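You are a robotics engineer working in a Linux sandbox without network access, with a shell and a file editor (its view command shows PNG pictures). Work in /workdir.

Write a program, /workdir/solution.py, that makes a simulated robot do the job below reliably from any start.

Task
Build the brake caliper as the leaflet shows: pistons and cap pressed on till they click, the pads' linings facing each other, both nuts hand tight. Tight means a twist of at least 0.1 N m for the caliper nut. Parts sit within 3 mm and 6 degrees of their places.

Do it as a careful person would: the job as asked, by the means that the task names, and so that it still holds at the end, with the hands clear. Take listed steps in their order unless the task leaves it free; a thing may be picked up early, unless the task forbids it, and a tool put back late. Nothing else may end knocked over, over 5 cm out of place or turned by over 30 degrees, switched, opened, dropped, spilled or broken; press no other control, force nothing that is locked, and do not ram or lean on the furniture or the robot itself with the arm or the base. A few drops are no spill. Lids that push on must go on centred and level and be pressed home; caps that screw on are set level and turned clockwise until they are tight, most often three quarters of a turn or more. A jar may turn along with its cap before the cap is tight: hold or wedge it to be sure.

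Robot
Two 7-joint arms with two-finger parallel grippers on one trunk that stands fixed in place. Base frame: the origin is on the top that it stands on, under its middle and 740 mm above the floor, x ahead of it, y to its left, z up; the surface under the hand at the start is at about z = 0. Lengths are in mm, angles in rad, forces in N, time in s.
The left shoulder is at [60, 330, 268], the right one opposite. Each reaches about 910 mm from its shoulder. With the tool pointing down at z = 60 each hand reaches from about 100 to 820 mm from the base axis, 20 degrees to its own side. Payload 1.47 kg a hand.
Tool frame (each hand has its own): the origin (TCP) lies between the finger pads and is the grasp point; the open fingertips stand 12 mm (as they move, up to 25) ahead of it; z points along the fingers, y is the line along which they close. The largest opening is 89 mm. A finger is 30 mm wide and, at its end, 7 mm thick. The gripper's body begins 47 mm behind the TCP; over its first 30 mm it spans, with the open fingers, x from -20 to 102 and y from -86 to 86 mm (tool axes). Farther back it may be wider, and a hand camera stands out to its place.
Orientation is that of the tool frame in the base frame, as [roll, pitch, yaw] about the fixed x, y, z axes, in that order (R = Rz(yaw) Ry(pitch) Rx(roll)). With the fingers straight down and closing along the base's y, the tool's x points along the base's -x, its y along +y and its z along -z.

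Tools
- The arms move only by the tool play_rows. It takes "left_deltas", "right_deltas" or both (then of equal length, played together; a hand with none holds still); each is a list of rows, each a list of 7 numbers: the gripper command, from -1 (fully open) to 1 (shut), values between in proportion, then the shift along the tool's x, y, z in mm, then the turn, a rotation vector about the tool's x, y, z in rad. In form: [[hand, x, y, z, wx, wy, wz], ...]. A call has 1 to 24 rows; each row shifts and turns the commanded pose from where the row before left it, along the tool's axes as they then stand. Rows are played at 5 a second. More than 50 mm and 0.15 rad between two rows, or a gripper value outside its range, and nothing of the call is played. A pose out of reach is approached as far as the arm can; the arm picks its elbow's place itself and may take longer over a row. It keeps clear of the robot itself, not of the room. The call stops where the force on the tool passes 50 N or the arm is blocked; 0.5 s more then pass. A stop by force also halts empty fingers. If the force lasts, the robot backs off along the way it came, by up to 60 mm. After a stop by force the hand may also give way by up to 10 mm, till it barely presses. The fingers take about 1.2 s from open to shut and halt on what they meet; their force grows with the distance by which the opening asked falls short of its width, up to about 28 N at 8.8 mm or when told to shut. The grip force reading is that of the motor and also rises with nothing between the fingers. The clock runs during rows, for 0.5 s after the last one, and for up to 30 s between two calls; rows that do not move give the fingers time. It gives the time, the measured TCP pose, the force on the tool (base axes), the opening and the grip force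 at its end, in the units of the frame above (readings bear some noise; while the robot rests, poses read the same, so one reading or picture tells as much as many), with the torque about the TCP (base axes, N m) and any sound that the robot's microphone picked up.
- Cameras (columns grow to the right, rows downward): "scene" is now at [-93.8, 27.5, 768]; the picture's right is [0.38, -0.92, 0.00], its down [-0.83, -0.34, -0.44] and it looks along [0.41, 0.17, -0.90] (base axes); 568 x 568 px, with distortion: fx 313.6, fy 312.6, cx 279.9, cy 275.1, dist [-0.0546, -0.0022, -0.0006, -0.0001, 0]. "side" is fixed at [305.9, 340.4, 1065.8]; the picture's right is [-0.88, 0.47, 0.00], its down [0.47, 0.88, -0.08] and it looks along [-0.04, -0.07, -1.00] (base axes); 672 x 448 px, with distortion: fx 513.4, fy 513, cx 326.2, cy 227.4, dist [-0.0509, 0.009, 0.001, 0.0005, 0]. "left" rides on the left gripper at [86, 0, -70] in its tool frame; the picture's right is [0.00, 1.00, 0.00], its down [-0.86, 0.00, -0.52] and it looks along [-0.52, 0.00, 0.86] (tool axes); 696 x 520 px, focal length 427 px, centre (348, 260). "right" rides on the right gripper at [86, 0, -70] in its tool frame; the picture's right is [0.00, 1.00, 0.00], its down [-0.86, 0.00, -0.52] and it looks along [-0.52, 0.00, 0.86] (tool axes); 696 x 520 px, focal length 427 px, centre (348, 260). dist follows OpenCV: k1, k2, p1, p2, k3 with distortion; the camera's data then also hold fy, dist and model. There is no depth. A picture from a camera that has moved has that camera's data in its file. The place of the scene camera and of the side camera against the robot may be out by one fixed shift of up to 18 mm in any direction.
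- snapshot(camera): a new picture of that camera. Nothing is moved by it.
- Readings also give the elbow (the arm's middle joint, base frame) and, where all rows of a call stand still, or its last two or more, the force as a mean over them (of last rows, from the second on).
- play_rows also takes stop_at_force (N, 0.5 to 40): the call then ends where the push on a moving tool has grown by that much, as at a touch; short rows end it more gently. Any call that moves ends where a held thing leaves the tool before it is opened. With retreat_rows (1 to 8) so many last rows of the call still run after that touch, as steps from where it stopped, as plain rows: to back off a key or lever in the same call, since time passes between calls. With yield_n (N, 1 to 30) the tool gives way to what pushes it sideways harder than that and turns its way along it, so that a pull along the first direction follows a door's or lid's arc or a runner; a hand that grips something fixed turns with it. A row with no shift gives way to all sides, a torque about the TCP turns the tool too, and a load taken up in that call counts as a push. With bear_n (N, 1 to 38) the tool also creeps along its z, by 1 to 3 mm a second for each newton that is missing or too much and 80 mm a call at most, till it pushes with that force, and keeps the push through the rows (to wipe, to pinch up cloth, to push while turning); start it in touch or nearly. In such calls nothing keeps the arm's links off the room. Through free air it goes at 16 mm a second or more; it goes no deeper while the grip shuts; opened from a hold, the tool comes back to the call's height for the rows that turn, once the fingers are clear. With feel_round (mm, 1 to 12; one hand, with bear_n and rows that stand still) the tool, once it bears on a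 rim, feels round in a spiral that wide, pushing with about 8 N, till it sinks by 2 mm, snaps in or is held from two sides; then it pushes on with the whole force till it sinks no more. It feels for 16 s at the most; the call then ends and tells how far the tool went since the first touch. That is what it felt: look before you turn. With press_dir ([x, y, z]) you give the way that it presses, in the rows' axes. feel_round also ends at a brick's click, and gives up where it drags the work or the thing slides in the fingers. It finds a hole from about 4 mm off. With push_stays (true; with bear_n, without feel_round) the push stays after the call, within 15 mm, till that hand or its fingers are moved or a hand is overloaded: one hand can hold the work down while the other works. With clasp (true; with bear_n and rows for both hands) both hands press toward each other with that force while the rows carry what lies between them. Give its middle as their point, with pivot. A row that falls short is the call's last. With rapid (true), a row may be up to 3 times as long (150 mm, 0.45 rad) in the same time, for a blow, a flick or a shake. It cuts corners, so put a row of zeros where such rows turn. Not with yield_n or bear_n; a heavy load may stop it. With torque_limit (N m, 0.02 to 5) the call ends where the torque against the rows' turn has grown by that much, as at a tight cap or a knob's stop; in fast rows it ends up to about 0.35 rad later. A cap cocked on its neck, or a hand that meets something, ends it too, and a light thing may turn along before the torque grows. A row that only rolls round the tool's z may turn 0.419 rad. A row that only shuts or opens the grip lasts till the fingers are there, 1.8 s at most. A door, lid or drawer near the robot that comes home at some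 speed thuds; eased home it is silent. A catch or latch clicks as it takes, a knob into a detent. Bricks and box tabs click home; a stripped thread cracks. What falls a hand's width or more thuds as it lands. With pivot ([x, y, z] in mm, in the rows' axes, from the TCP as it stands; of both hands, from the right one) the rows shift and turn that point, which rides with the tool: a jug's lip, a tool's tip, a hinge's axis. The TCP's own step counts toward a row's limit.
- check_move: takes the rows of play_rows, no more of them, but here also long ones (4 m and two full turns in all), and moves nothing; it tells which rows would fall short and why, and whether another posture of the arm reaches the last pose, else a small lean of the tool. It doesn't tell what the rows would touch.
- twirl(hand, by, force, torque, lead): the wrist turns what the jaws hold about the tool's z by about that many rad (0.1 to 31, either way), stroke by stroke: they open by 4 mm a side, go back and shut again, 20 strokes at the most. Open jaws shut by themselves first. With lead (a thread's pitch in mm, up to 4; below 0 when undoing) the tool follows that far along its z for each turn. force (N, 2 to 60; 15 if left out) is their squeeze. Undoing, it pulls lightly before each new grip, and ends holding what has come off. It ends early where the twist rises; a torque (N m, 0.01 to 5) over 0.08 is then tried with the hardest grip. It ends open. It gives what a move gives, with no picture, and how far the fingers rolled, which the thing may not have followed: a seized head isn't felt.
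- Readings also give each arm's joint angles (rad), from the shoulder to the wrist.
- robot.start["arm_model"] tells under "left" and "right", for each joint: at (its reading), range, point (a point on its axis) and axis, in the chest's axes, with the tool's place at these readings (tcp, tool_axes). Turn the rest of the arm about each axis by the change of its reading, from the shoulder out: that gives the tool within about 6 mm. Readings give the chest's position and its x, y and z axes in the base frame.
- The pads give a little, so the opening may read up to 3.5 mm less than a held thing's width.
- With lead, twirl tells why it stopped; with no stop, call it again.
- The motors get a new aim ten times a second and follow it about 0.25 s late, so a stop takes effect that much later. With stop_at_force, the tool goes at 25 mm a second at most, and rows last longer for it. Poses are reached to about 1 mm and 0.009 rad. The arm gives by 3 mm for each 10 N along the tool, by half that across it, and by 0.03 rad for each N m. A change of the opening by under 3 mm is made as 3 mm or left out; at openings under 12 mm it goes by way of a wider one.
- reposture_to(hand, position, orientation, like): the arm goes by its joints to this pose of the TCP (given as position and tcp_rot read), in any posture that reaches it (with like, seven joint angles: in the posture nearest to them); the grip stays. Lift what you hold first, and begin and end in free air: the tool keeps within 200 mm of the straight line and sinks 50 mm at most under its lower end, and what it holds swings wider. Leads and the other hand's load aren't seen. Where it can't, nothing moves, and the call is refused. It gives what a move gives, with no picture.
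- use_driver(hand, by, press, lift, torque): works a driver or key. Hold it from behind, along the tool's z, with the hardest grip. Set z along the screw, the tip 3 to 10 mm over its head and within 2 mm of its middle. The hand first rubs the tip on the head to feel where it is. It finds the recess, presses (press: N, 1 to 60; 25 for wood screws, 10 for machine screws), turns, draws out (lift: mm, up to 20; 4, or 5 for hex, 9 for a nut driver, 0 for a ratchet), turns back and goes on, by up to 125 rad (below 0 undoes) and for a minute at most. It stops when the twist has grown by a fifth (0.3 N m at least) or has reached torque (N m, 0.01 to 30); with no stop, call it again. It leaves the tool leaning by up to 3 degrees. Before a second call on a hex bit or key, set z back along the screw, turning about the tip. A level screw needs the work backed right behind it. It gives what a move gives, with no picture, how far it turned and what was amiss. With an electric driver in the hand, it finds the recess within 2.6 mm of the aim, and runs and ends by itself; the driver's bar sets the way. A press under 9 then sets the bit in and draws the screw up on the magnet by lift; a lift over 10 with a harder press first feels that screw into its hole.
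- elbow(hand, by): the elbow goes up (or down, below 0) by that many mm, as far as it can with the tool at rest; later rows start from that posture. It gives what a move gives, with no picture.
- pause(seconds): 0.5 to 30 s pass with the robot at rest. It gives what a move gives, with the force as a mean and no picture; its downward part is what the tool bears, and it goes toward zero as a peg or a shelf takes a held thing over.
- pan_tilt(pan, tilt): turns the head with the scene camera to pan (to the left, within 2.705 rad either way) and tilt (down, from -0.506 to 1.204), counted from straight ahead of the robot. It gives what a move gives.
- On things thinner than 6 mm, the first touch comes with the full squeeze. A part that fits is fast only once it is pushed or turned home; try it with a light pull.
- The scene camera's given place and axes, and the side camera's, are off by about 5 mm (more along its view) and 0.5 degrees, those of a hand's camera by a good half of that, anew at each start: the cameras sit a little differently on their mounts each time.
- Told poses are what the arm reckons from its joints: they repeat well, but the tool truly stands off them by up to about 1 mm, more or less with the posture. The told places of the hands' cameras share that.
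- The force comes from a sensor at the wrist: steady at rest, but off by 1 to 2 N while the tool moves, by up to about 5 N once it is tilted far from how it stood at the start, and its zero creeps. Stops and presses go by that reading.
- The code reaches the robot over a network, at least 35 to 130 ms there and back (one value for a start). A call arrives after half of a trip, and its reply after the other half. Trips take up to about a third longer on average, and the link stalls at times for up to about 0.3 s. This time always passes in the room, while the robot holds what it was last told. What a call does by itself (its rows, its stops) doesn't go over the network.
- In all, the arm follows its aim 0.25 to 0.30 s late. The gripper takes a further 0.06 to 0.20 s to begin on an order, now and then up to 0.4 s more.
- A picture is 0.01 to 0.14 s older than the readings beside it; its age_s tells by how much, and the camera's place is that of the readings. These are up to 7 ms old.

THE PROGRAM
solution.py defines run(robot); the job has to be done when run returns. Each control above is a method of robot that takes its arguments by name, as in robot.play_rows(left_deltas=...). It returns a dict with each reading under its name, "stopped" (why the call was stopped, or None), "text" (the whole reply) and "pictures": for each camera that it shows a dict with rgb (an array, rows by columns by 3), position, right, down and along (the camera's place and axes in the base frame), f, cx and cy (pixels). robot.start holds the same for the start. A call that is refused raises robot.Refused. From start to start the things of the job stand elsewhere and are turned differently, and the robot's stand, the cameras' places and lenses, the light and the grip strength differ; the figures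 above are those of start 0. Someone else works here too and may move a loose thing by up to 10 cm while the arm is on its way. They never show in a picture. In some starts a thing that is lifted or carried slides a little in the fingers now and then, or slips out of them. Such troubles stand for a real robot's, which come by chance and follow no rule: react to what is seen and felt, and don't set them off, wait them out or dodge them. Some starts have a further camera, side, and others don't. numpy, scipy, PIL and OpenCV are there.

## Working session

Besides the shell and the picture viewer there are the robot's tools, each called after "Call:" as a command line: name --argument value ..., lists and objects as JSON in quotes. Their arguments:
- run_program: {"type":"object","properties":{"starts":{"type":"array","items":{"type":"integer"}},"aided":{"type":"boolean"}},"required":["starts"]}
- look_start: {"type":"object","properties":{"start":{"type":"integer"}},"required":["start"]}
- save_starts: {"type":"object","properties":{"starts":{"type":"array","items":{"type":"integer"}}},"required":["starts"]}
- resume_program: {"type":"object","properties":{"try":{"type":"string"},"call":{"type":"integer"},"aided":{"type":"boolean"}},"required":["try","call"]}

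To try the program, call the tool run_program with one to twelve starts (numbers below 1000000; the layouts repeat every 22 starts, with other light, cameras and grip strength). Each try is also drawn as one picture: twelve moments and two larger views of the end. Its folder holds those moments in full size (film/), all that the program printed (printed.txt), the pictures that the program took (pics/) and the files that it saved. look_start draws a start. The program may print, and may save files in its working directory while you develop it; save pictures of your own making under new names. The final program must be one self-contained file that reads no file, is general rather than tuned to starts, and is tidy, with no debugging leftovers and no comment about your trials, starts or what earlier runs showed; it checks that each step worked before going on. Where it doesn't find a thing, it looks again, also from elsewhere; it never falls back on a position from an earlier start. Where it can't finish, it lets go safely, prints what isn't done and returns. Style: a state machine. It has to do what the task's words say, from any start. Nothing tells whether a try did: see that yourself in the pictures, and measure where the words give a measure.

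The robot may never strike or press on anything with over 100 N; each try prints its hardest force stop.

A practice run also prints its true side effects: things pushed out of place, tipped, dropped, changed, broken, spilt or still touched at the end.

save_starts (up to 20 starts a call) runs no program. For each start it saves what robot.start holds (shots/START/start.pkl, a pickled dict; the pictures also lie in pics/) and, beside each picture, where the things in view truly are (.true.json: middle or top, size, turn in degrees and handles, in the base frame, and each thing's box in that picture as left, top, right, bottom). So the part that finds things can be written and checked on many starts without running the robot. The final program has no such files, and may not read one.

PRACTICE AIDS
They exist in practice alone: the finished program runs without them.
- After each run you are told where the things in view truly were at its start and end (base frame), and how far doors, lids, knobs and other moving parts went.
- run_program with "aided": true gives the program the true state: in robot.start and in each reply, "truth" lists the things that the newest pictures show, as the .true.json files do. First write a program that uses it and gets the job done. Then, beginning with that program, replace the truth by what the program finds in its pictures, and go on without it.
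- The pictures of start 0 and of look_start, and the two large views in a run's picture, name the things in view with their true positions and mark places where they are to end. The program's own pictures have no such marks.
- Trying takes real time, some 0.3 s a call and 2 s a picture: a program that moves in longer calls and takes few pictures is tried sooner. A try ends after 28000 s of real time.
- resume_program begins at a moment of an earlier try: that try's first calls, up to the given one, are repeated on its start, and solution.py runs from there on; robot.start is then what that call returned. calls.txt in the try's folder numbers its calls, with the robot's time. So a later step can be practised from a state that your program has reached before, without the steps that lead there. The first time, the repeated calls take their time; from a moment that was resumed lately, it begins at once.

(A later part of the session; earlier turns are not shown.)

Call:
run_program --starts '[110,111,112,113,115,116,117,118,119,120,121]' --aided true

```text
start 110: the program crashed; ended at 5 s after 2 calls; force stops 0; side effects: none; picture: runs/010_start110/film.png
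truly, at the start (base frame, mm): caliper body middle [264.0, 190.0, 60.0], turned 180.0 degrees; brake pad middle [276.0, 474.0, 23.0], turned -95.0 degrees; brake pad middle [267.0, 364.0, 23.0], turned 85.0 degrees; outer caliper half middle [206.0, 65.0, 30.0], turned 12.0 degrees; brake piston middle [182.0, 502.0, 20.0], turned -95.0 degrees; caliper nut middle [168.0, -97.0, 15.0], turned 120.0 degrees; brake piston middle [177.0, 439.0, 20.0], turned -95.0 degrees; caliper nut middle [139.0, -24.0, 8.0], turned 58.0 degrees; bleed nipple cap middle [222.0, -85.0, 16.0], turned 9.0 degrees; orange t-shirt middle [467.0, -48.0, 44.0], its own corners (two of the hem, then the upper outer ends) [[373.0, -56.0, 4.0], [477.0, -29.0, 2.0], [386.0, -177.0, 12.0], [398.0, 12.0, 1.0]], the middle of its top edge [577.0, -80.0, 5.0], 12% lying open; caliper parts board middle [242.0, -28.0, 9.0], turned -107.0 degrees; brake caliper leaflet middle [503.0, 331.0, 133.0], turned -95.0 degrees
truly, at the end (base frame, mm): caliper body middle [264.0, 190.0, 60.0], turned 180.0 degrees; brake pad middle [276.0, 474.0, 23.0], turned -95.0 degrees; brake pad middle [267.0, 364.0, 23.0], turned 85.0 degrees; outer caliper half middle [206.0, 65.0, 30.0], turned 12.0 degrees; brake piston middle [182.0, 502.0, 20.0], turned -95.0 degrees; caliper nut middle [168.0, -97.0, 15.0], turned 120.0 degrees; brake piston middle [177.0, 439.0, 20.0], turned -95.0 degrees; caliper nut middle [139.0, -24.0, 8.0], turned 58.0 degrees; bleed nipple cap middle [222.0, -85.0, 16.0], turned 9.0 degrees; caliper parts board middle [242.0, -28.0, 9.0], turned -107.0 degrees; orange t-shirt middle [467.0, -48.0, 44.0], its own corners (two of the hem, then the upper outer ends) [[373.0, -56.0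, 4.0], [477.0, -29.0, 2.0], [386.0, -177.0, 12.0], [398.0, 12.0, 1.0]], the middle of its top edge [577.0, -80.0, 5.0], 12% lying open
Traceback (most recent call last):
  File "solution.py", line 793, in run
    a.travel(q); rig.call('pause',seconds=.5); a.look()
    ~~~~~~~~^^^
  File "solution.py", line 717, in travel
    raise Setback(reply["stopped"])
<run_path>.Setback: stopped (right hand): the arm was blocked (forearm on something outside); the commanded pose is now the measured one

start 111: the program crashed; ended at 5 s after 2 calls; force stops 0; side effects: none; picture: runs/010_start111/film.png
truly, at the start (base frame, mm): caliper body middle [212.0, 223.0, 60.0], turned -178.0 degrees; pad pin middle [178.0, 402.0, 32.0], turned -91.0 degrees; brake pad middle [276.0, 500.0, 23.0], turned -91.0 degrees; pad pin middle [177.0, 362.0, 32.0], turned -91.0 degrees; brake pad middle [274.0, 390.0, 23.0], turned 89.0 degrees; outer caliper half middle [323.0, 61.0, 24.0], turned -82.0 degrees; brake piston middle [180.0, 522.0, 20.0], turned -91.0 degrees; caliper nut middle [164.0, 2.0, 15.0], turned 85.0 degrees; brake piston middle [179.0, 459.0, 20.0], turned -91.0 degrees; caliper nut middle [224.0, -62.0, 15.0], turned -141.0 degrees; bleed nipple cap middle [203.0, 11.0, 16.0], turned 91.0 degrees; orange t-shirt middle [467.0, -47.0, 44.0], its own corners (two of the hem, then the upper outer ends) [[373.0, -56.0, 4.0], [477.0, -28.0, 2.0], [386.0, -176.0, 12.0], [398.0, 12.0, 1.0]], the middle of its top edge [577.0, -80.0, 5.0], 12% lying open; caliper parts board middle [222.0, -4.0, 9.0], turned -87.0 degrees; brake caliper leaflet middle [503.0, 342.0, 133.0], turned -91.0 degrees
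truly, at the end (base frame, mm): caliper body middle [212.0, 223.0, 60.0], turned -178.0 degrees; pad pin middle [178.0, 402.0, 32.0], turned -91.0 degrees; brake pad middle [276.0, 500.0, 23.0], turned -91.0 degrees; pad pin middle [177.0, 362.0, 32.0], turned -91.0 degrees; brake pad middle [274.0, 390.0, 23.0], turned 89.0 degrees; outer caliper half middle [323.0, 61.0, 24.0], turned -82.0 degrees; brake piston middle [180.0, 522.0, 20.0], turned -91.0 degrees; caliper nut middle [164.0, 2.0, 15.0], turned 85.0 degrees; brake piston middle [179.0, 459.0, 20.0], turned -91.0 degrees; caliper nut middle [224.0, -62.0, 15.0], turned -141.0 degrees; bleed nipple cap middle [203.0, 11.0, 16.0], turned 91.0 degrees; orange t-shirt middle [467.0, -47.0, 44.0], its own corners (two of the hem, then the upper outer ends) [[373.0, -56.0, 4.0], [477.0, -28.0, 2.0], [386.0, -176.0, 12.0], [398.0, 12.0, 1.0]], the middle of its top edge [577.0, -80.0, 5.0], 12% lying open; caliper parts board middle [222.0, -4.0, 9.0], turned -87.0 degrees
Traceback (most recent call last):
  File "solution.py", line 793, in run
    a.travel(q); rig.call('pause',seconds=.5); a.look()
    ~~~~~~~~^^^
  File "solution.py", line 717, in travel
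    raise Setback(reply["stopped"])
<run_path>.Setback: stopped (right hand): the arm was blocked (forearm on something outside); the commanded pose is now the measured one

start 112: the program crashed; ended at 5 s after 2 calls; force stops 0; side effects: none; picture: runs/010_start112/film.png
truly, at the start (base frame, mm): caliper body middle [219.0, 175.0, 60.0], turned 3.0 degrees; pad pin middle [175.0, 390.0, 32.0], turned -90.0 degrees; brake pad middle [271.0, 490.0, 23.0], turned -90.0 degrees; pad pin middle [175.0, 350.0, 32.0], turned -90.0 degrees; brake pad middle [271.0, 380.0, 23.0], turned 90.0 degrees; outer caliper half middle [144.0, -98.0, 27.0], turned 138.0 degrees; brake piston middle [215.0, 481.0, 20.0], turned 3.0 degrees; caliper nut middle [325.0, -2.0, 6.0], turned -113.0 degrees; brake piston middle [211.0, 386.0, 20.0], turned -103.0 degrees; caliper nut middle [213.0, 60.0, 15.0], turned -139.0 degrees; bleed nipple cap middle [188.0, -9.0, 16.0], turned 85.0 degrees; orange t-shirt middle [467.0, -47.0, 44.0], its own corners (two of the hem, then the upper outer ends) [[373.0, -56.0, 4.0], [477.0, -28.0, 2.0], [386.0, -176.0, 12.0], [398.0, 12.0, 1.0]], the middle of its top edge [577.0, -80.0, 5.0], 12% lying open; caliper parts board middle [225.0, -15.0, 9.0], turned -90.0 degrees; brake caliper leaflet middle [472.0, 314.0, 133.0], turned -100.0 degrees; brake pad board middle [225.0, 435.0, 12.0], turned -90.0 degrees
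truly, at the end (base frame, mm): caliper body middle [219.0, 175.0, 60.0], turned 3.0 degrees; pad pin middle [175.0, 390.0, 32.0], turned -90.0 degrees; brake pad middle [271.0, 490.0, 23.0], turned -90.0 degrees; pad pin middle [175.0, 350.0, 32.0], turned -90.0 degrees; brake pad middle [271.0, 380.0, 23.0], turned 90.0 degrees; outer caliper half middle [144.0, -98.0, 27.0], turned 138.0 degrees; brake piston middle [215.0, 481.0, 20.0], turned 3.0 degrees; caliper nut middle [325.0, -2.0, 6.0], turned -113.0 degrees; brake piston middle [211.0, 386.0, 20.0], turned -103.0 degrees; caliper nut middle [213.0, 60.0, 15.0], turned -139.0 degrees; bleed nipple cap middle [188.0, -9.0, 16.0], turned 85.0 degrees; orange t-shirt middle [467.0, -47.0, 44.0], its own corners (two of the hem, then the upper outer ends) [[373.0, -56.0, 4.0], [477.0, -28.0, 2.0], [386.0, -176.0, 12.0], [398.0, 12.0, 1.0]], the middle of its top edge [577.0, -80.0, 5.0], 12% lying open; caliper parts board middle [225.0, -15.0, 9.0], turned -90.0 degrees; brake pad board middle [225.0, 435.0, 12.0], turned -90.0 degrees
Traceback (most recent call last):
  File "solution.py", line 793, in run
    a.travel(q); rig.call('pause',seconds=.5); a.look()
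    ~~~~~~~~^^^
  File "solution.py", line 717, in travel
    raise Setback(reply["stopped"])
<run_path>.Setback: stopped (right hand): the arm was blocked (forearm on something outside); the commanded pose is now the measured one

start 113: the program ran to its end; ended at 25 s after 23 calls; force stops 0; side effects: none; picture: runs/010_start113/film.png
truly, at the start (base frame, mm): caliper body middle [193.0, 3.0, 60.0], turned -110.0 degrees; pad pin middle [175.0, 190.0, 32.0], turned -90.0 degrees; brake pad middle [271.0, 290.0, 23.0], turned -90.0 degrees; pad pin middle [175.0, 150.0, 32.0], turned -90.0 degrees; brake pad middle [271.0, 180.0, 23.0], turned 90.0 degrees; outer caliper half middle [268.0, -350.0, 25.0], turned -49.0 degrees; brake piston middle [175.0, 310.0, 20.0], turned -90.0 degrees; caliper nut middle [275.0, -245.0, 15.0], turned -55.0 degrees; brake piston middle [175.0, 247.0, 20.0], turned -90.0 degrees; caliper nut middle [210.0, -222.0, 15.0], turned 60.0 degrees; bleed nipple cap middle [144.0, -263.0, 16.0], turned -13.0 degrees; brake caliper leaflet middle [493.0, 97.0, 133.0], turned -91.0 degrees; orange t-shirt middle [467.0, -248.0, 44.0], its own corners (two of the hem, then the upper outer ends) [[373.0, -256.0, 4.0], [477.0, -229.0, 2.0], [386.0, -377.0, 12.0], [398.0, -188.0, 1.0]], the middle of its top edge [577.0, -280.0, 5.0], 12% lying open; brake pad board middle [225.0, 235.0, 12.0], turned -90.0 degrees; caliper parts board middle [224.0, -235.0, 9.0], turned -94.0 degrees
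truly, at the end (base frame, mm): caliper body middle [193.0, 3.0, 60.0], turned -110.0 degrees; pad pin middle [175.0, 190.0, 32.0], turned -90.0 degrees; brake pad middle [271.0, 290.0, 23.0], turned -90.0 degrees; pad pin middle [175.0, 150.0, 32.0], turned -90.0 degrees; brake pad middle [271.0, 180.0, 23.0], turned 90.0 degrees; outer caliper half middle [268.0, -350.0, 25.0], turned -49.0 degrees; brake piston middle [175.0, 310.0, 20.0], turned -90.0 degrees; caliper nut middle [275.0, -245.0, 15.0], turned -55.0 degrees; brake piston middle [175.0, 247.0, 20.0], turned -90.0 degrees; caliper nut middle [210.0, -222.0, 15.0], turned 60.0 degrees; bleed nipple cap middle [144.0, -263.0, 16.0], turned -13.0 degrees; orange t-shirt middle [467.0, -248.0, 44.0], its own corners (two of the hem, then the upper outer ends) [[373.0, -256.0, 4.0], [477.0, -229.0, 2.0], [386.0, -377.0, 12.0], [398.0, -188.0, 1.0]], the middle of its top edge [577.0, -280.0, 5.0], 12% lying open; caliper parts board middle [224.0, -235.0, 9.0], turned -94.0 degrees

start 115: the program crashed; ended at 5 s after 2 calls; force stops 0; side effects: none; picture: runs/010_start115/film.png
truly, at the start (base frame, mm): caliper body middle [192.0, 202.0, 60.0], turned -77.0 degrees; pad pin middle [175.0, 390.0, 32.0], turned -90.0 degrees; brake pad middle [271.0, 490.0, 23.0], turned -90.0 degrees; pad pin middle [175.0, 350.0, 32.0], turned -90.0 degrees; brake pad middle [271.0, 380.0, 23.0], turned 90.0 degrees; outer caliper half middle [266.0, 26.0, 35.0], turned -179.0 degrees; brake piston middle [175.0, 510.0, 20.0], turned -90.0 degrees; caliper nut middle [156.0, -16.0, 15.0], turned 63.0 degrees; brake piston middle [208.0, 462.0, 20.0], turned -167.0 degrees; caliper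 nut middle [126.0, -91.0, 6.0], turned -92.0 degrees; bleed nipple cap middle [217.0, -55.0, 16.0], turned -31.0 degrees; orange t-shirt middle [467.0, -48.0, 44.0], its own corners (two of the hem, then the upper outer ends) [[373.0, -56.0, 4.0], [477.0, -29.0, 2.0], [386.0, -177.0, 12.0], [398.0, 12.0, 1.0]], the middle of its top edge [577.0, -80.0, 5.0], 12% lying open; caliper parts board middle [225.0, -15.0, 9.0], turned -90.0 degrees; brake caliper leaflet middle [465.0, 373.0, 133.0], turned -99.0 degrees
truly, at the end (base frame, mm): caliper body middle [192.0, 202.0, 60.0], turned -77.0 degrees; pad pin middle [175.0, 390.0, 32.0], turned -90.0 degrees; brake pad middle [271.0, 490.0, 23.0], turned -90.0 degrees; pad pin middle [175.0, 350.0, 32.0], turned -90.0 degrees; brake pad middle [271.0, 380.0, 23.0], turned 90.0 degrees; outer caliper half middle [266.0, 26.0, 35.0], turned -179.0 degrees; brake piston middle [175.0, 510.0, 20.0], turned -90.0 degrees; caliper nut middle [156.0, -16.0, 15.0], turned 63.0 degrees; brake piston middle [208.0, 462.0, 20.0], turned -167.0 degrees; caliper nut middle [126.0, -91.0, 6.0], turned -92.0 degrees; bleed nipple cap middle [217.0, -55.0, 16.0], turned -31.0 degrees; orange t-shirt middle [467.0, -48.0, 44.0], its own corners (two of the hem, then the upper outer ends) [[373.0, -56.0, 4.0], [477.0, -29.0, 2.0], [386.0, -177.0, 12.0], [398.0, 12.0, 1.0]], the middle of its top edge [577.0, -80.0, 5.0], 12% lying open; caliper parts board middle [225.0, -15.0, 9.0], turned -90.0 degrees
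Traceback (most recent call last):
  File "solution.py", line 793, in run
    a.travel(q); rig.call('pause',seconds=.5); a.look()
    ~~~~~~~~^^^
  File "solution.py", line 717, in travel
    raise Setback(reply["stopped"])
<run_path>.Setback: stopped (right hand): the arm was blocked; the commanded pose is now the measured one

start 116: the program crashed; ended at 12 s after 11 calls; force stops 0; side effects: none; picture: runs/010_start116/film.png
truly, at the start (base frame, mm): caliper body middle [244.0, 223.0, 60.0], turned -5.0 degrees; pad pin middle [175.0, 390.0, 32.0], turned -90.0 degrees; brake pad middle [271.0, 490.0, 23.0], turned -90.0 degrees; pad pin middle [175.0, 350.0, 32.0], turned -90.0 degrees; brake pad middle [271.0, 380.0, 23.0], turned 90.0 degrees; outer caliper half middle [187.0, -80.0, 31.0], turned 57.0 degrees; brake piston middle [175.0, 510.0, 20.0], turned -90.0 degrees; caliper nut middle [137.0, 2.0, 15.0], turned -54.0 degrees; brake piston middle [175.0, 447.0, 20.0], turned -90.0 degrees; caliper nut middle [147.0, -42.0, 15.0], turned -117.0 degrees; bleed nipple cap middle [191.0, 27.0, 16.0], turned -150.0 degrees; orange t-shirt middle [467.0, -48.0, 44.0], its own corners (two of the hem, then the upper outer ends) [[373.0, -56.0, 4.0], [477.0, -29.0, 2.0], [386.0, -177.0, 12.0], [398.0, 12.0, 1.0]], the middle of its top edge [577.0, -80.0, 5.0], 12% lying open; caliper parts board middle [224.0, -28.0, 9.0], turned -89.0 degrees; brake caliper leaflet middle [488.0, 348.0, 133.0], turned -91.0 degrees
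truly, at the end (base frame, mm): caliper body middle [244.0, 223.0, 60.0], turned -5.0 degrees; pad pin middle [175.0, 390.0, 32.0], turned -90.0 degrees; brake pad middle [271.0, 490.0, 23.0], turned -90.0 degrees; pad pin middle [175.0, 350.0, 32.0], turned -90.0 degrees; brake pad middle [271.0, 380.0, 23.0], turned 90.0 degrees; outer caliper half middle [187.0, -80.0, 31.0], turned 57.0 degrees; brake piston middle [175.0, 510.0, 20.0], turned -90.0 degrees; caliper nut middle [137.0, 2.0, 15.0], turned -54.0 degrees; brake piston middle [175.0, 447.0, 20.0], turned -90.0 degrees; caliper nut middle [147.0, -42.0, 15.0], turned -117.0 degrees; bleed nipple cap middle [191.0, 27.0, 16.0], turned -150.0 degrees; brake pad board middle [225.0, 435.0, 12.0], turned -90.0 degrees; brake caliper leaflet middle [488.0, 348.0, 133.0], turned -91.0 degrees; caliper parts board middle [224.0, -28.0, 9.0], turned -89.0 degrees; orange t-shirt middle [467.0, -48.0, 44.0], its own corners (two of the hem, then the upper outer ends) [[373.0, -56.0, 4.0], [477.0, -29.0, 2.0], [386.0, -177.0, 12.0], [398.0, 12.0, 1.0]], the middle of its top edge [577.0, -80.0, 5.0], 12% lying open
Traceback (most recent call last):
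  File "solution.py", line 793, in run
    a.travel(q); rig.call('pause',seconds=.5); a.look()
    ~~~~~~~~^^^
  File "solution.py", line 717, in travel
    raise Setback(reply["stopped"])
<run_path>.Setback: stopped (right hand): the arm was blocked; the commanded pose is now the measured one

start 117: the program ran to its end; ended at 27 s after 23 calls; force stops 0; side effects: none; picture: runs/010_start117/film.png
truly, at the start (base frame, mm): caliper body middle [209.0, 5.0, 60.0], turned -98.0 degrees; brake pad middle [276.0, 285.0, 23.0], turned -94.0 degrees; brake pad middle [269.0, 175.0, 23.0], turned 86.0 degrees; outer caliper half middle [277.0, -308.0, 27.0], turned -2.0 degrees; brake piston middle [182.0, 311.0, 20.0], turned -94.0 degrees; caliper nut middle [125.0, -156.0, 6.0], turned 110.0 degrees; brake piston middle [178.0, 248.0, 20.0], turned -94.0 degrees; caliper nut middle [153.0, -304.0, 15.0], turned 163.0 degrees; bleed nipple cap middle [212.0, -155.0, 16.0], turned -56.0 degrees; brake caliper leaflet middle [492.0, 153.0, 133.0], turned -98.0 degrees; orange t-shirt middle [467.0, -248.0, 44.0], its own corners (two of the hem, then the upper outer ends) [[373.0, -256.0, 4.0], [477.0, -229.0, 2.0], [386.0, -377.0, 12.0], [398.0, -188.0, 1.0]], the middle of its top edge [577.0, -280.0, 5.0], 12% lying open; brake pad board middle [227.0, 233.0, 12.0], turned -94.0 degrees
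truly, at the end (base frame, mm): caliper body middle [209.0, 5.0, 60.0], turned -98.0 degrees; pad pin middle [174.0, 192.0, 32.0], turned -94.0 degrees; brake pad middle [276.0, 285.0, 23.0], turned -94.0 degrees; pad pin middle [171.0, 152.0, 32.0], turned -94.0 degrees; brake pad middle [269.0, 175.0, 23.0], turned 86.0 degrees; outer caliper half middle [277.0, -308.0, 27.0], turned -2.0 degrees; brake piston middle [182.0, 311.0, 20.0], turned -94.0 degrees; caliper nut middle [125.0, -156.0, 6.0], turned 110.0 degrees; brake piston middle [178.0, 248.0, 20.0], turned -94.0 degrees; caliper nut middle [153.0, -304.0, 15.0], turned 163.0 degrees; bleed nipple cap middle [212.0, -155.0, 16.0], turned -56.0 degrees; orange t-shirt middle [467.0, -248.0, 44.0], its own corners (two of the hem, then the upper outer ends) [[373.0, -256.0, 4.0], [477.0, -229.0, 2.0], [386.0, -377.0, 12.0], [398.0, -188.0, 1.0]], the middle of its top edge [577.0, -280.0, 5.0], 12% lying open; caliper parts board middle [225.0, -215.0, 9.0], turned -90.0 degrees

start 118: the program ran to its end; ended at 27 s after 24 calls; force stops 0; side effects: none; picture: runs/010_start118/film.png
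truly, at the start (base frame, mm): caliper body middle [260.0, 29.0, 60.0], turned -4.0 degrees; pad pin middle [175.0, 190.0, 32.0], turned -90.0 degrees; brake pad middle [271.0, 290.0, 23.0], turned -90.0 degrees; pad pin middle [175.0, 150.0, 32.0], turned -90.0 degrees; brake pad middle [271.0, 180.0, 23.0], turned 90.0 degrees; outer caliper half middle [215.0, -250.0, 31.0], turned 97.0 degrees; brake piston middle [175.0, 310.0, 20.0], turned -90.0 degrees; caliper nut middle [192.0, -131.0, 15.0], turned -172.0 degrees; brake piston middle [175.0, 247.0, 20.0], turned -90.0 degrees; caliper nut middle [138.0, -220.0, 10.0], turned 178.0 degrees; bleed nipple cap middle [130.0, -185.0, 7.0], turned 177.0 degrees; brake caliper leaflet middle [484.0, 144.0, 133.0], turned -90.0 degrees; orange t-shirt middle [467.0, -248.0, 44.0], its own corners (two of the hem, then the upper outer ends) [[373.0, -256.0, 4.0], [477.0, -229.0, 2.0], [386.0, -377.0, 12.0], [398.0, -188.0, 1.0]], the middle of its top edge [577.0, -280.0, 5.0], 12% lying open; brake pad board middle [225.0, 235.0, 12.0], turned -90.0 degrees
truly, at the end (base frame, mm): caliper body middle [260.0, 29.0, 60.0], turned -4.0 degrees; pad pin middle [175.0, 190.0, 32.0], turned -90.0 degrees; brake pad middle [271.0, 290.0, 23.0], turned -90.0 degrees; pad pin middle [175.0, 150.0, 32.0], turned -90.0 degrees; brake pad middle [271.0, 180.0, 23.0], turned 90.0 degrees; outer caliper half middle [215.0, -250.0, 31.0], turned 97.0 degrees; brake piston middle [175.0, 310.0, 20.0], turned -90.0 degrees; caliper nut middle [192.0, -131.0, 15.0], turned -172.0 degrees; brake piston middle [175.0, 247.0, 20.0], turned -90.0 degrees; caliper nut middle [138.0, -220.0, 10.0], turned 178.0 degrees; bleed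 nipple cap middle [130.0, -185.0, 7.0], turned 177.0 degrees; orange t-shirt middle [467.0, -248.0, 44.0], its own corners (two of the hem, then the upper outer ends) [[373.0, -256.0, 4.0], [477.0, -229.0, 2.0], [386.0, -377.0, 12.0], [398.0, -188.0, 1.0]], the middle of its top edge [577.0, -280.0, 5.0], 12% lying open; caliper parts board middle [235.0, -218.0, 9.0], turned -89.0 degrees

start 119: the program ran to its end; ended at 25 s after 23 calls; force stops 0; side effects: none; picture: runs/010_start119/film.png
truly, at the start (base frame, mm): caliper body middle [212.0, 12.0, 60.0], turned 175.0 degrees; pad pin middle [225.0, 240.0, 32.0], turned -90.0 degrees; brake pad middle [321.0, 340.0, 23.0], turned -90.0 degrees; pad pin middle [225.0, 200.0, 32.0], turned -90.0 degrees; brake pad middle [321.0, 230.0, 23.0], turned 90.0 degrees; outer caliper half middle [304.0, -275.0, 25.0], turned 145.0 degrees; brake piston middle [225.0, 360.0, 20.0], turned -90.0 degrees; caliper nut middle [243.0, -274.0, 8.0], turned 83.0 degrees; brake piston middle [258.0, 278.0, 20.0], turned 90.0 degrees; caliper nut middle [206.0, -153.0, 15.0], turned 133.0 degrees; bleed nipple cap middle [177.0, -251.0, 7.0], turned 49.0 degrees; brake caliper leaflet middle [535.0, 135.0, 133.0], turned -88.0 degrees; brake pad board middle [275.0, 285.0, 12.0], turned -90.0 degrees; orange t-shirt middle [517.0, -198.0, 44.0], its own corners (two of the hem, then the upper outer ends) [[423.0, -206.0, 4.0], [527.0, -179.0, 2.0], [436.0, -327.0, 12.0], [448.0, -138.0, 1.0]], the middle of its top edge [627.0, -230.0, 5.0], 12% lying open; caliper parts board middle [285.0, -165.0, 9.0], turned -89.0 degrees
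truly, at the end (base frame, mm): caliper body middle [212.0, 12.0, 60.0], turned 175.0 degrees; pad pin middle [225.0, 240.0, 32.0], turned -90.0 degrees; brake pad middle [321.0, 340.0, 23.0], turned -90.0 degrees; pad pin middle [225.0, 200.0, 32.0], turned -90.0 degrees; brake pad middle [321.0, 230.0, 23.0], turned 90.0 degrees; outer caliper half middle [304.0, -275.0, 25.0], turned 145.0 degrees; brake piston middle [225.0, 360.0, 20.0], turned -90.0 degrees; caliper nut middle [243.0, -274.0, 8.0], turned 83.0 degrees; brake piston middle [258.0, 278.0, 20.0], turned 90.0 degrees; caliper nut middle [206.0, -153.0, 15.0], turned 133.0 degrees; bleed nipple cap middle [177.0, -251.0, 7.0], turned 49.0 degrees; orange t-shirt middle [517.0, -198.0, 44.0], its own corners (two of the hem, then the upper outer ends) [[423.0, -206.0, 4.0], [527.0, -179.0, 2.0], [436.0, -327.0, 12.0], [448.0, -138.0, 1.0]], the middle of its top edge [627.0, -230.0, 5.0], 12% lying open; caliper parts board middle [285.0, -165.0, 9.0], turned -89.0 degrees

start 120: the program crashed; ended at 5 s after 2 calls; force stops 0; side effects: none; picture: runs/010_start120/film.png
truly, at the start (base frame, mm): caliper body middle [146.0, 178.0, 60.0], turned 3.0 degrees; pad pin middle [175.0, 390.0, 32.0], turned -90.0 degrees; brake pad middle [271.0, 490.0, 23.0], turned -90.0 degrees; pad pin middle [175.0, 350.0, 32.0], turned -90.0 degrees; brake pad middle [271.0, 380.0, 23.0], turned 90.0 degrees; outer caliper half middle [284.0, 27.0, 36.0], turned 55.0 degrees; brake piston middle [175.0, 510.0, 20.0], turned -90.0 degrees; caliper nut middle [194.0, -105.0, 15.0], turned -40.0 degrees; brake piston middle [175.0, 447.0, 20.0], turned -90.0 degrees; caliper nut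 middle [136.0, -102.0, 8.0], turned -85.0 degrees; bleed nipple cap middle [150.0, -12.0, 16.0], turned -142.0 degrees; orange t-shirt middle [467.0, -48.0, 44.0], its own corners (two of the hem, then the upper outer ends) [[373.0, -56.0, 4.0], [477.0, -29.0, 2.0], [386.0, -177.0, 12.0], [398.0, 12.0, 1.0]], the middle of its top edge [577.0, -80.0, 5.0], 12% lying open; brake caliper leaflet middle [468.0, 316.0, 133.0], turned -90.0 degrees; caliper parts board middle [229.0, -6.0, 9.0], turned -82.0 degrees
truly, at the end (base frame, mm): caliper body middle [146.0, 178.0, 60.0], turned 3.0 degrees; pad pin middle [175.0, 390.0, 32.0], turned -90.0 degrees; brake pad middle [271.0, 490.0, 23.0], turned -90.0 degrees; pad pin middle [175.0, 350.0, 32.0], turned -90.0 degrees; brake pad middle [271.0, 380.0, 23.0], turned 90.0 degrees; outer caliper half middle [284.0, 27.0, 36.0], turned 55.0 degrees; brake piston middle [175.0, 510.0, 20.0], turned -90.0 degrees; caliper nut middle [194.0, -105.0, 15.0], turned -40.0 degrees; brake piston middle [175.0, 447.0, 20.0], turned -90.0 degrees; caliper nut middle [136.0, -102.0, 8.0], turned -85.0 degrees; bleed nipple cap middle [150.0, -12.0, 16.0], turned -142.0 degrees; orange t-shirt middle [467.0, -48.0, 44.0], its own corners (two of the hem, then the upper outer ends) [[373.0, -56.0, 4.0], [477.0, -29.0, 2.0], [386.0, -177.0, 12.0], [398.0, 12.0, 1.0]], the middle of its top edge [577.0, -80.0, 5.0], 12% lying open; caliper parts board middle [229.0, -6.0, 9.0], turned -82.0 degrees
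Traceback (most recent call last):
  File "solution.py", line 793, in run
    a.travel(q); rig.call('pause',seconds=.5); a.look()
    ~~~~~~~~^^^
  File "solution.py", line 717, in travel
    raise Setback(reply["stopped"])
<run_path>.Setback: stopped (right hand): the arm was blocked (forearm on something outside); the commanded pose is now the measured one

start 121: the program crashed; ended at 4 s after 2 calls; force stops 0; side effects: none; picture: runs/010_start121/film.png
truly, at the start (base frame, mm): caliper body middle [240.0, 203.0, 60.0], turned -73.0 degrees; pad pin middle [175.0, 390.0, 32.0], turned -90.0 degrees; brake pad middle [271.0, 490.0, 23.0], turned -90.0 degrees; pad pin middle [175.0, 350.0, 32.0], turned -90.0 degrees; brake pad middle [271.0, 380.0, 23.0], turned 90.0 degrees; outer caliper half middle [227.0, 39.0, 34.0], turned -16.0 degrees; brake piston middle [175.0, 510.0, 20.0], turned -90.0 degrees; caliper nut middle [144.0, -119.0, 10.0], turned 141.0 degrees; brake piston middle [175.0, 447.0, 20.0], turned -90.0 degrees; caliper nut middle [125.0, -61.0, 6.0], turned -99.0 degrees; bleed nipple cap middle [235.0, -58.0, 16.0], turned -135.0 degrees; orange t-shirt middle [467.0, -48.0, 44.0], its own corners (two of the hem, then the upper outer ends) [[373.0, -56.0, 4.0], [477.0, -29.0, 2.0], [386.0, -177.0, 12.0], [398.0, 12.0, 1.0]], the middle of its top edge [577.0, -80.0, 5.0], 12% lying open; brake caliper leaflet middle [460.0, 278.0, 133.0], turned -84.0 degrees; caliper parts board middle [225.0, -15.0, 9.0], turned -90.0 degrees
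truly, at the end (base frame, mm): caliper body middle [240.0, 203.0, 60.0], turned -73.0 degrees; pad pin middle [175.0, 390.0, 32.0], turned -90.0 degrees; brake pad middle [271.0, 490.0, 23.0], turned -90.0 degrees; pad pin middle [175.0, 350.0, 32.0], turned -90.0 degrees; brake pad middle [271.0, 380.0, 23.0], turned 90.0 degrees; outer caliper half middle [227.0, 39.0, 34.0], turned -16.0 degrees; brake piston middle [175.0, 510.0, 20.0], turned -90.0 degrees; caliper nut middle [144.0, -119.0, 10.0], turned 141.0 degrees; brake piston middle [175.0, 447.0, 20.0], turned -90.0 degrees; caliper nut middle [125.0, -61.0, 6.0], turned -99.0 degrees; bleed nipple cap middle [235.0, -58.0, 16.0], turned -135.0 degrees; orange t-shirt middle [467.0, -48.0, 44.0], its own corners (two of the hem, then the upper outer ends) [[373.0, -56.0, 4.0], [477.0, -29.0, 2.0], [386.0, -177.0, 12.0], [398.0, 12.0, 1.0]], the middle of its top edge [577.0, -80.0, 5.0], 12% lying open; caliper parts board middle [225.0, -15.0, 9.0], turned -90.0 degrees
Traceback (most recent call last):
  File "solution.py", line 793, in run
    a.travel(q); rig.call('pause',seconds=.5); a.look()
    ~~~~~~~~^^^
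  File "solution.py", line 717, in travel
    raise Setback(reply["stopped"])
<run_path>.Setback: stopped (right hand): the arm was blocked (forearm on something outside); the commanded pose is now the measured one
```

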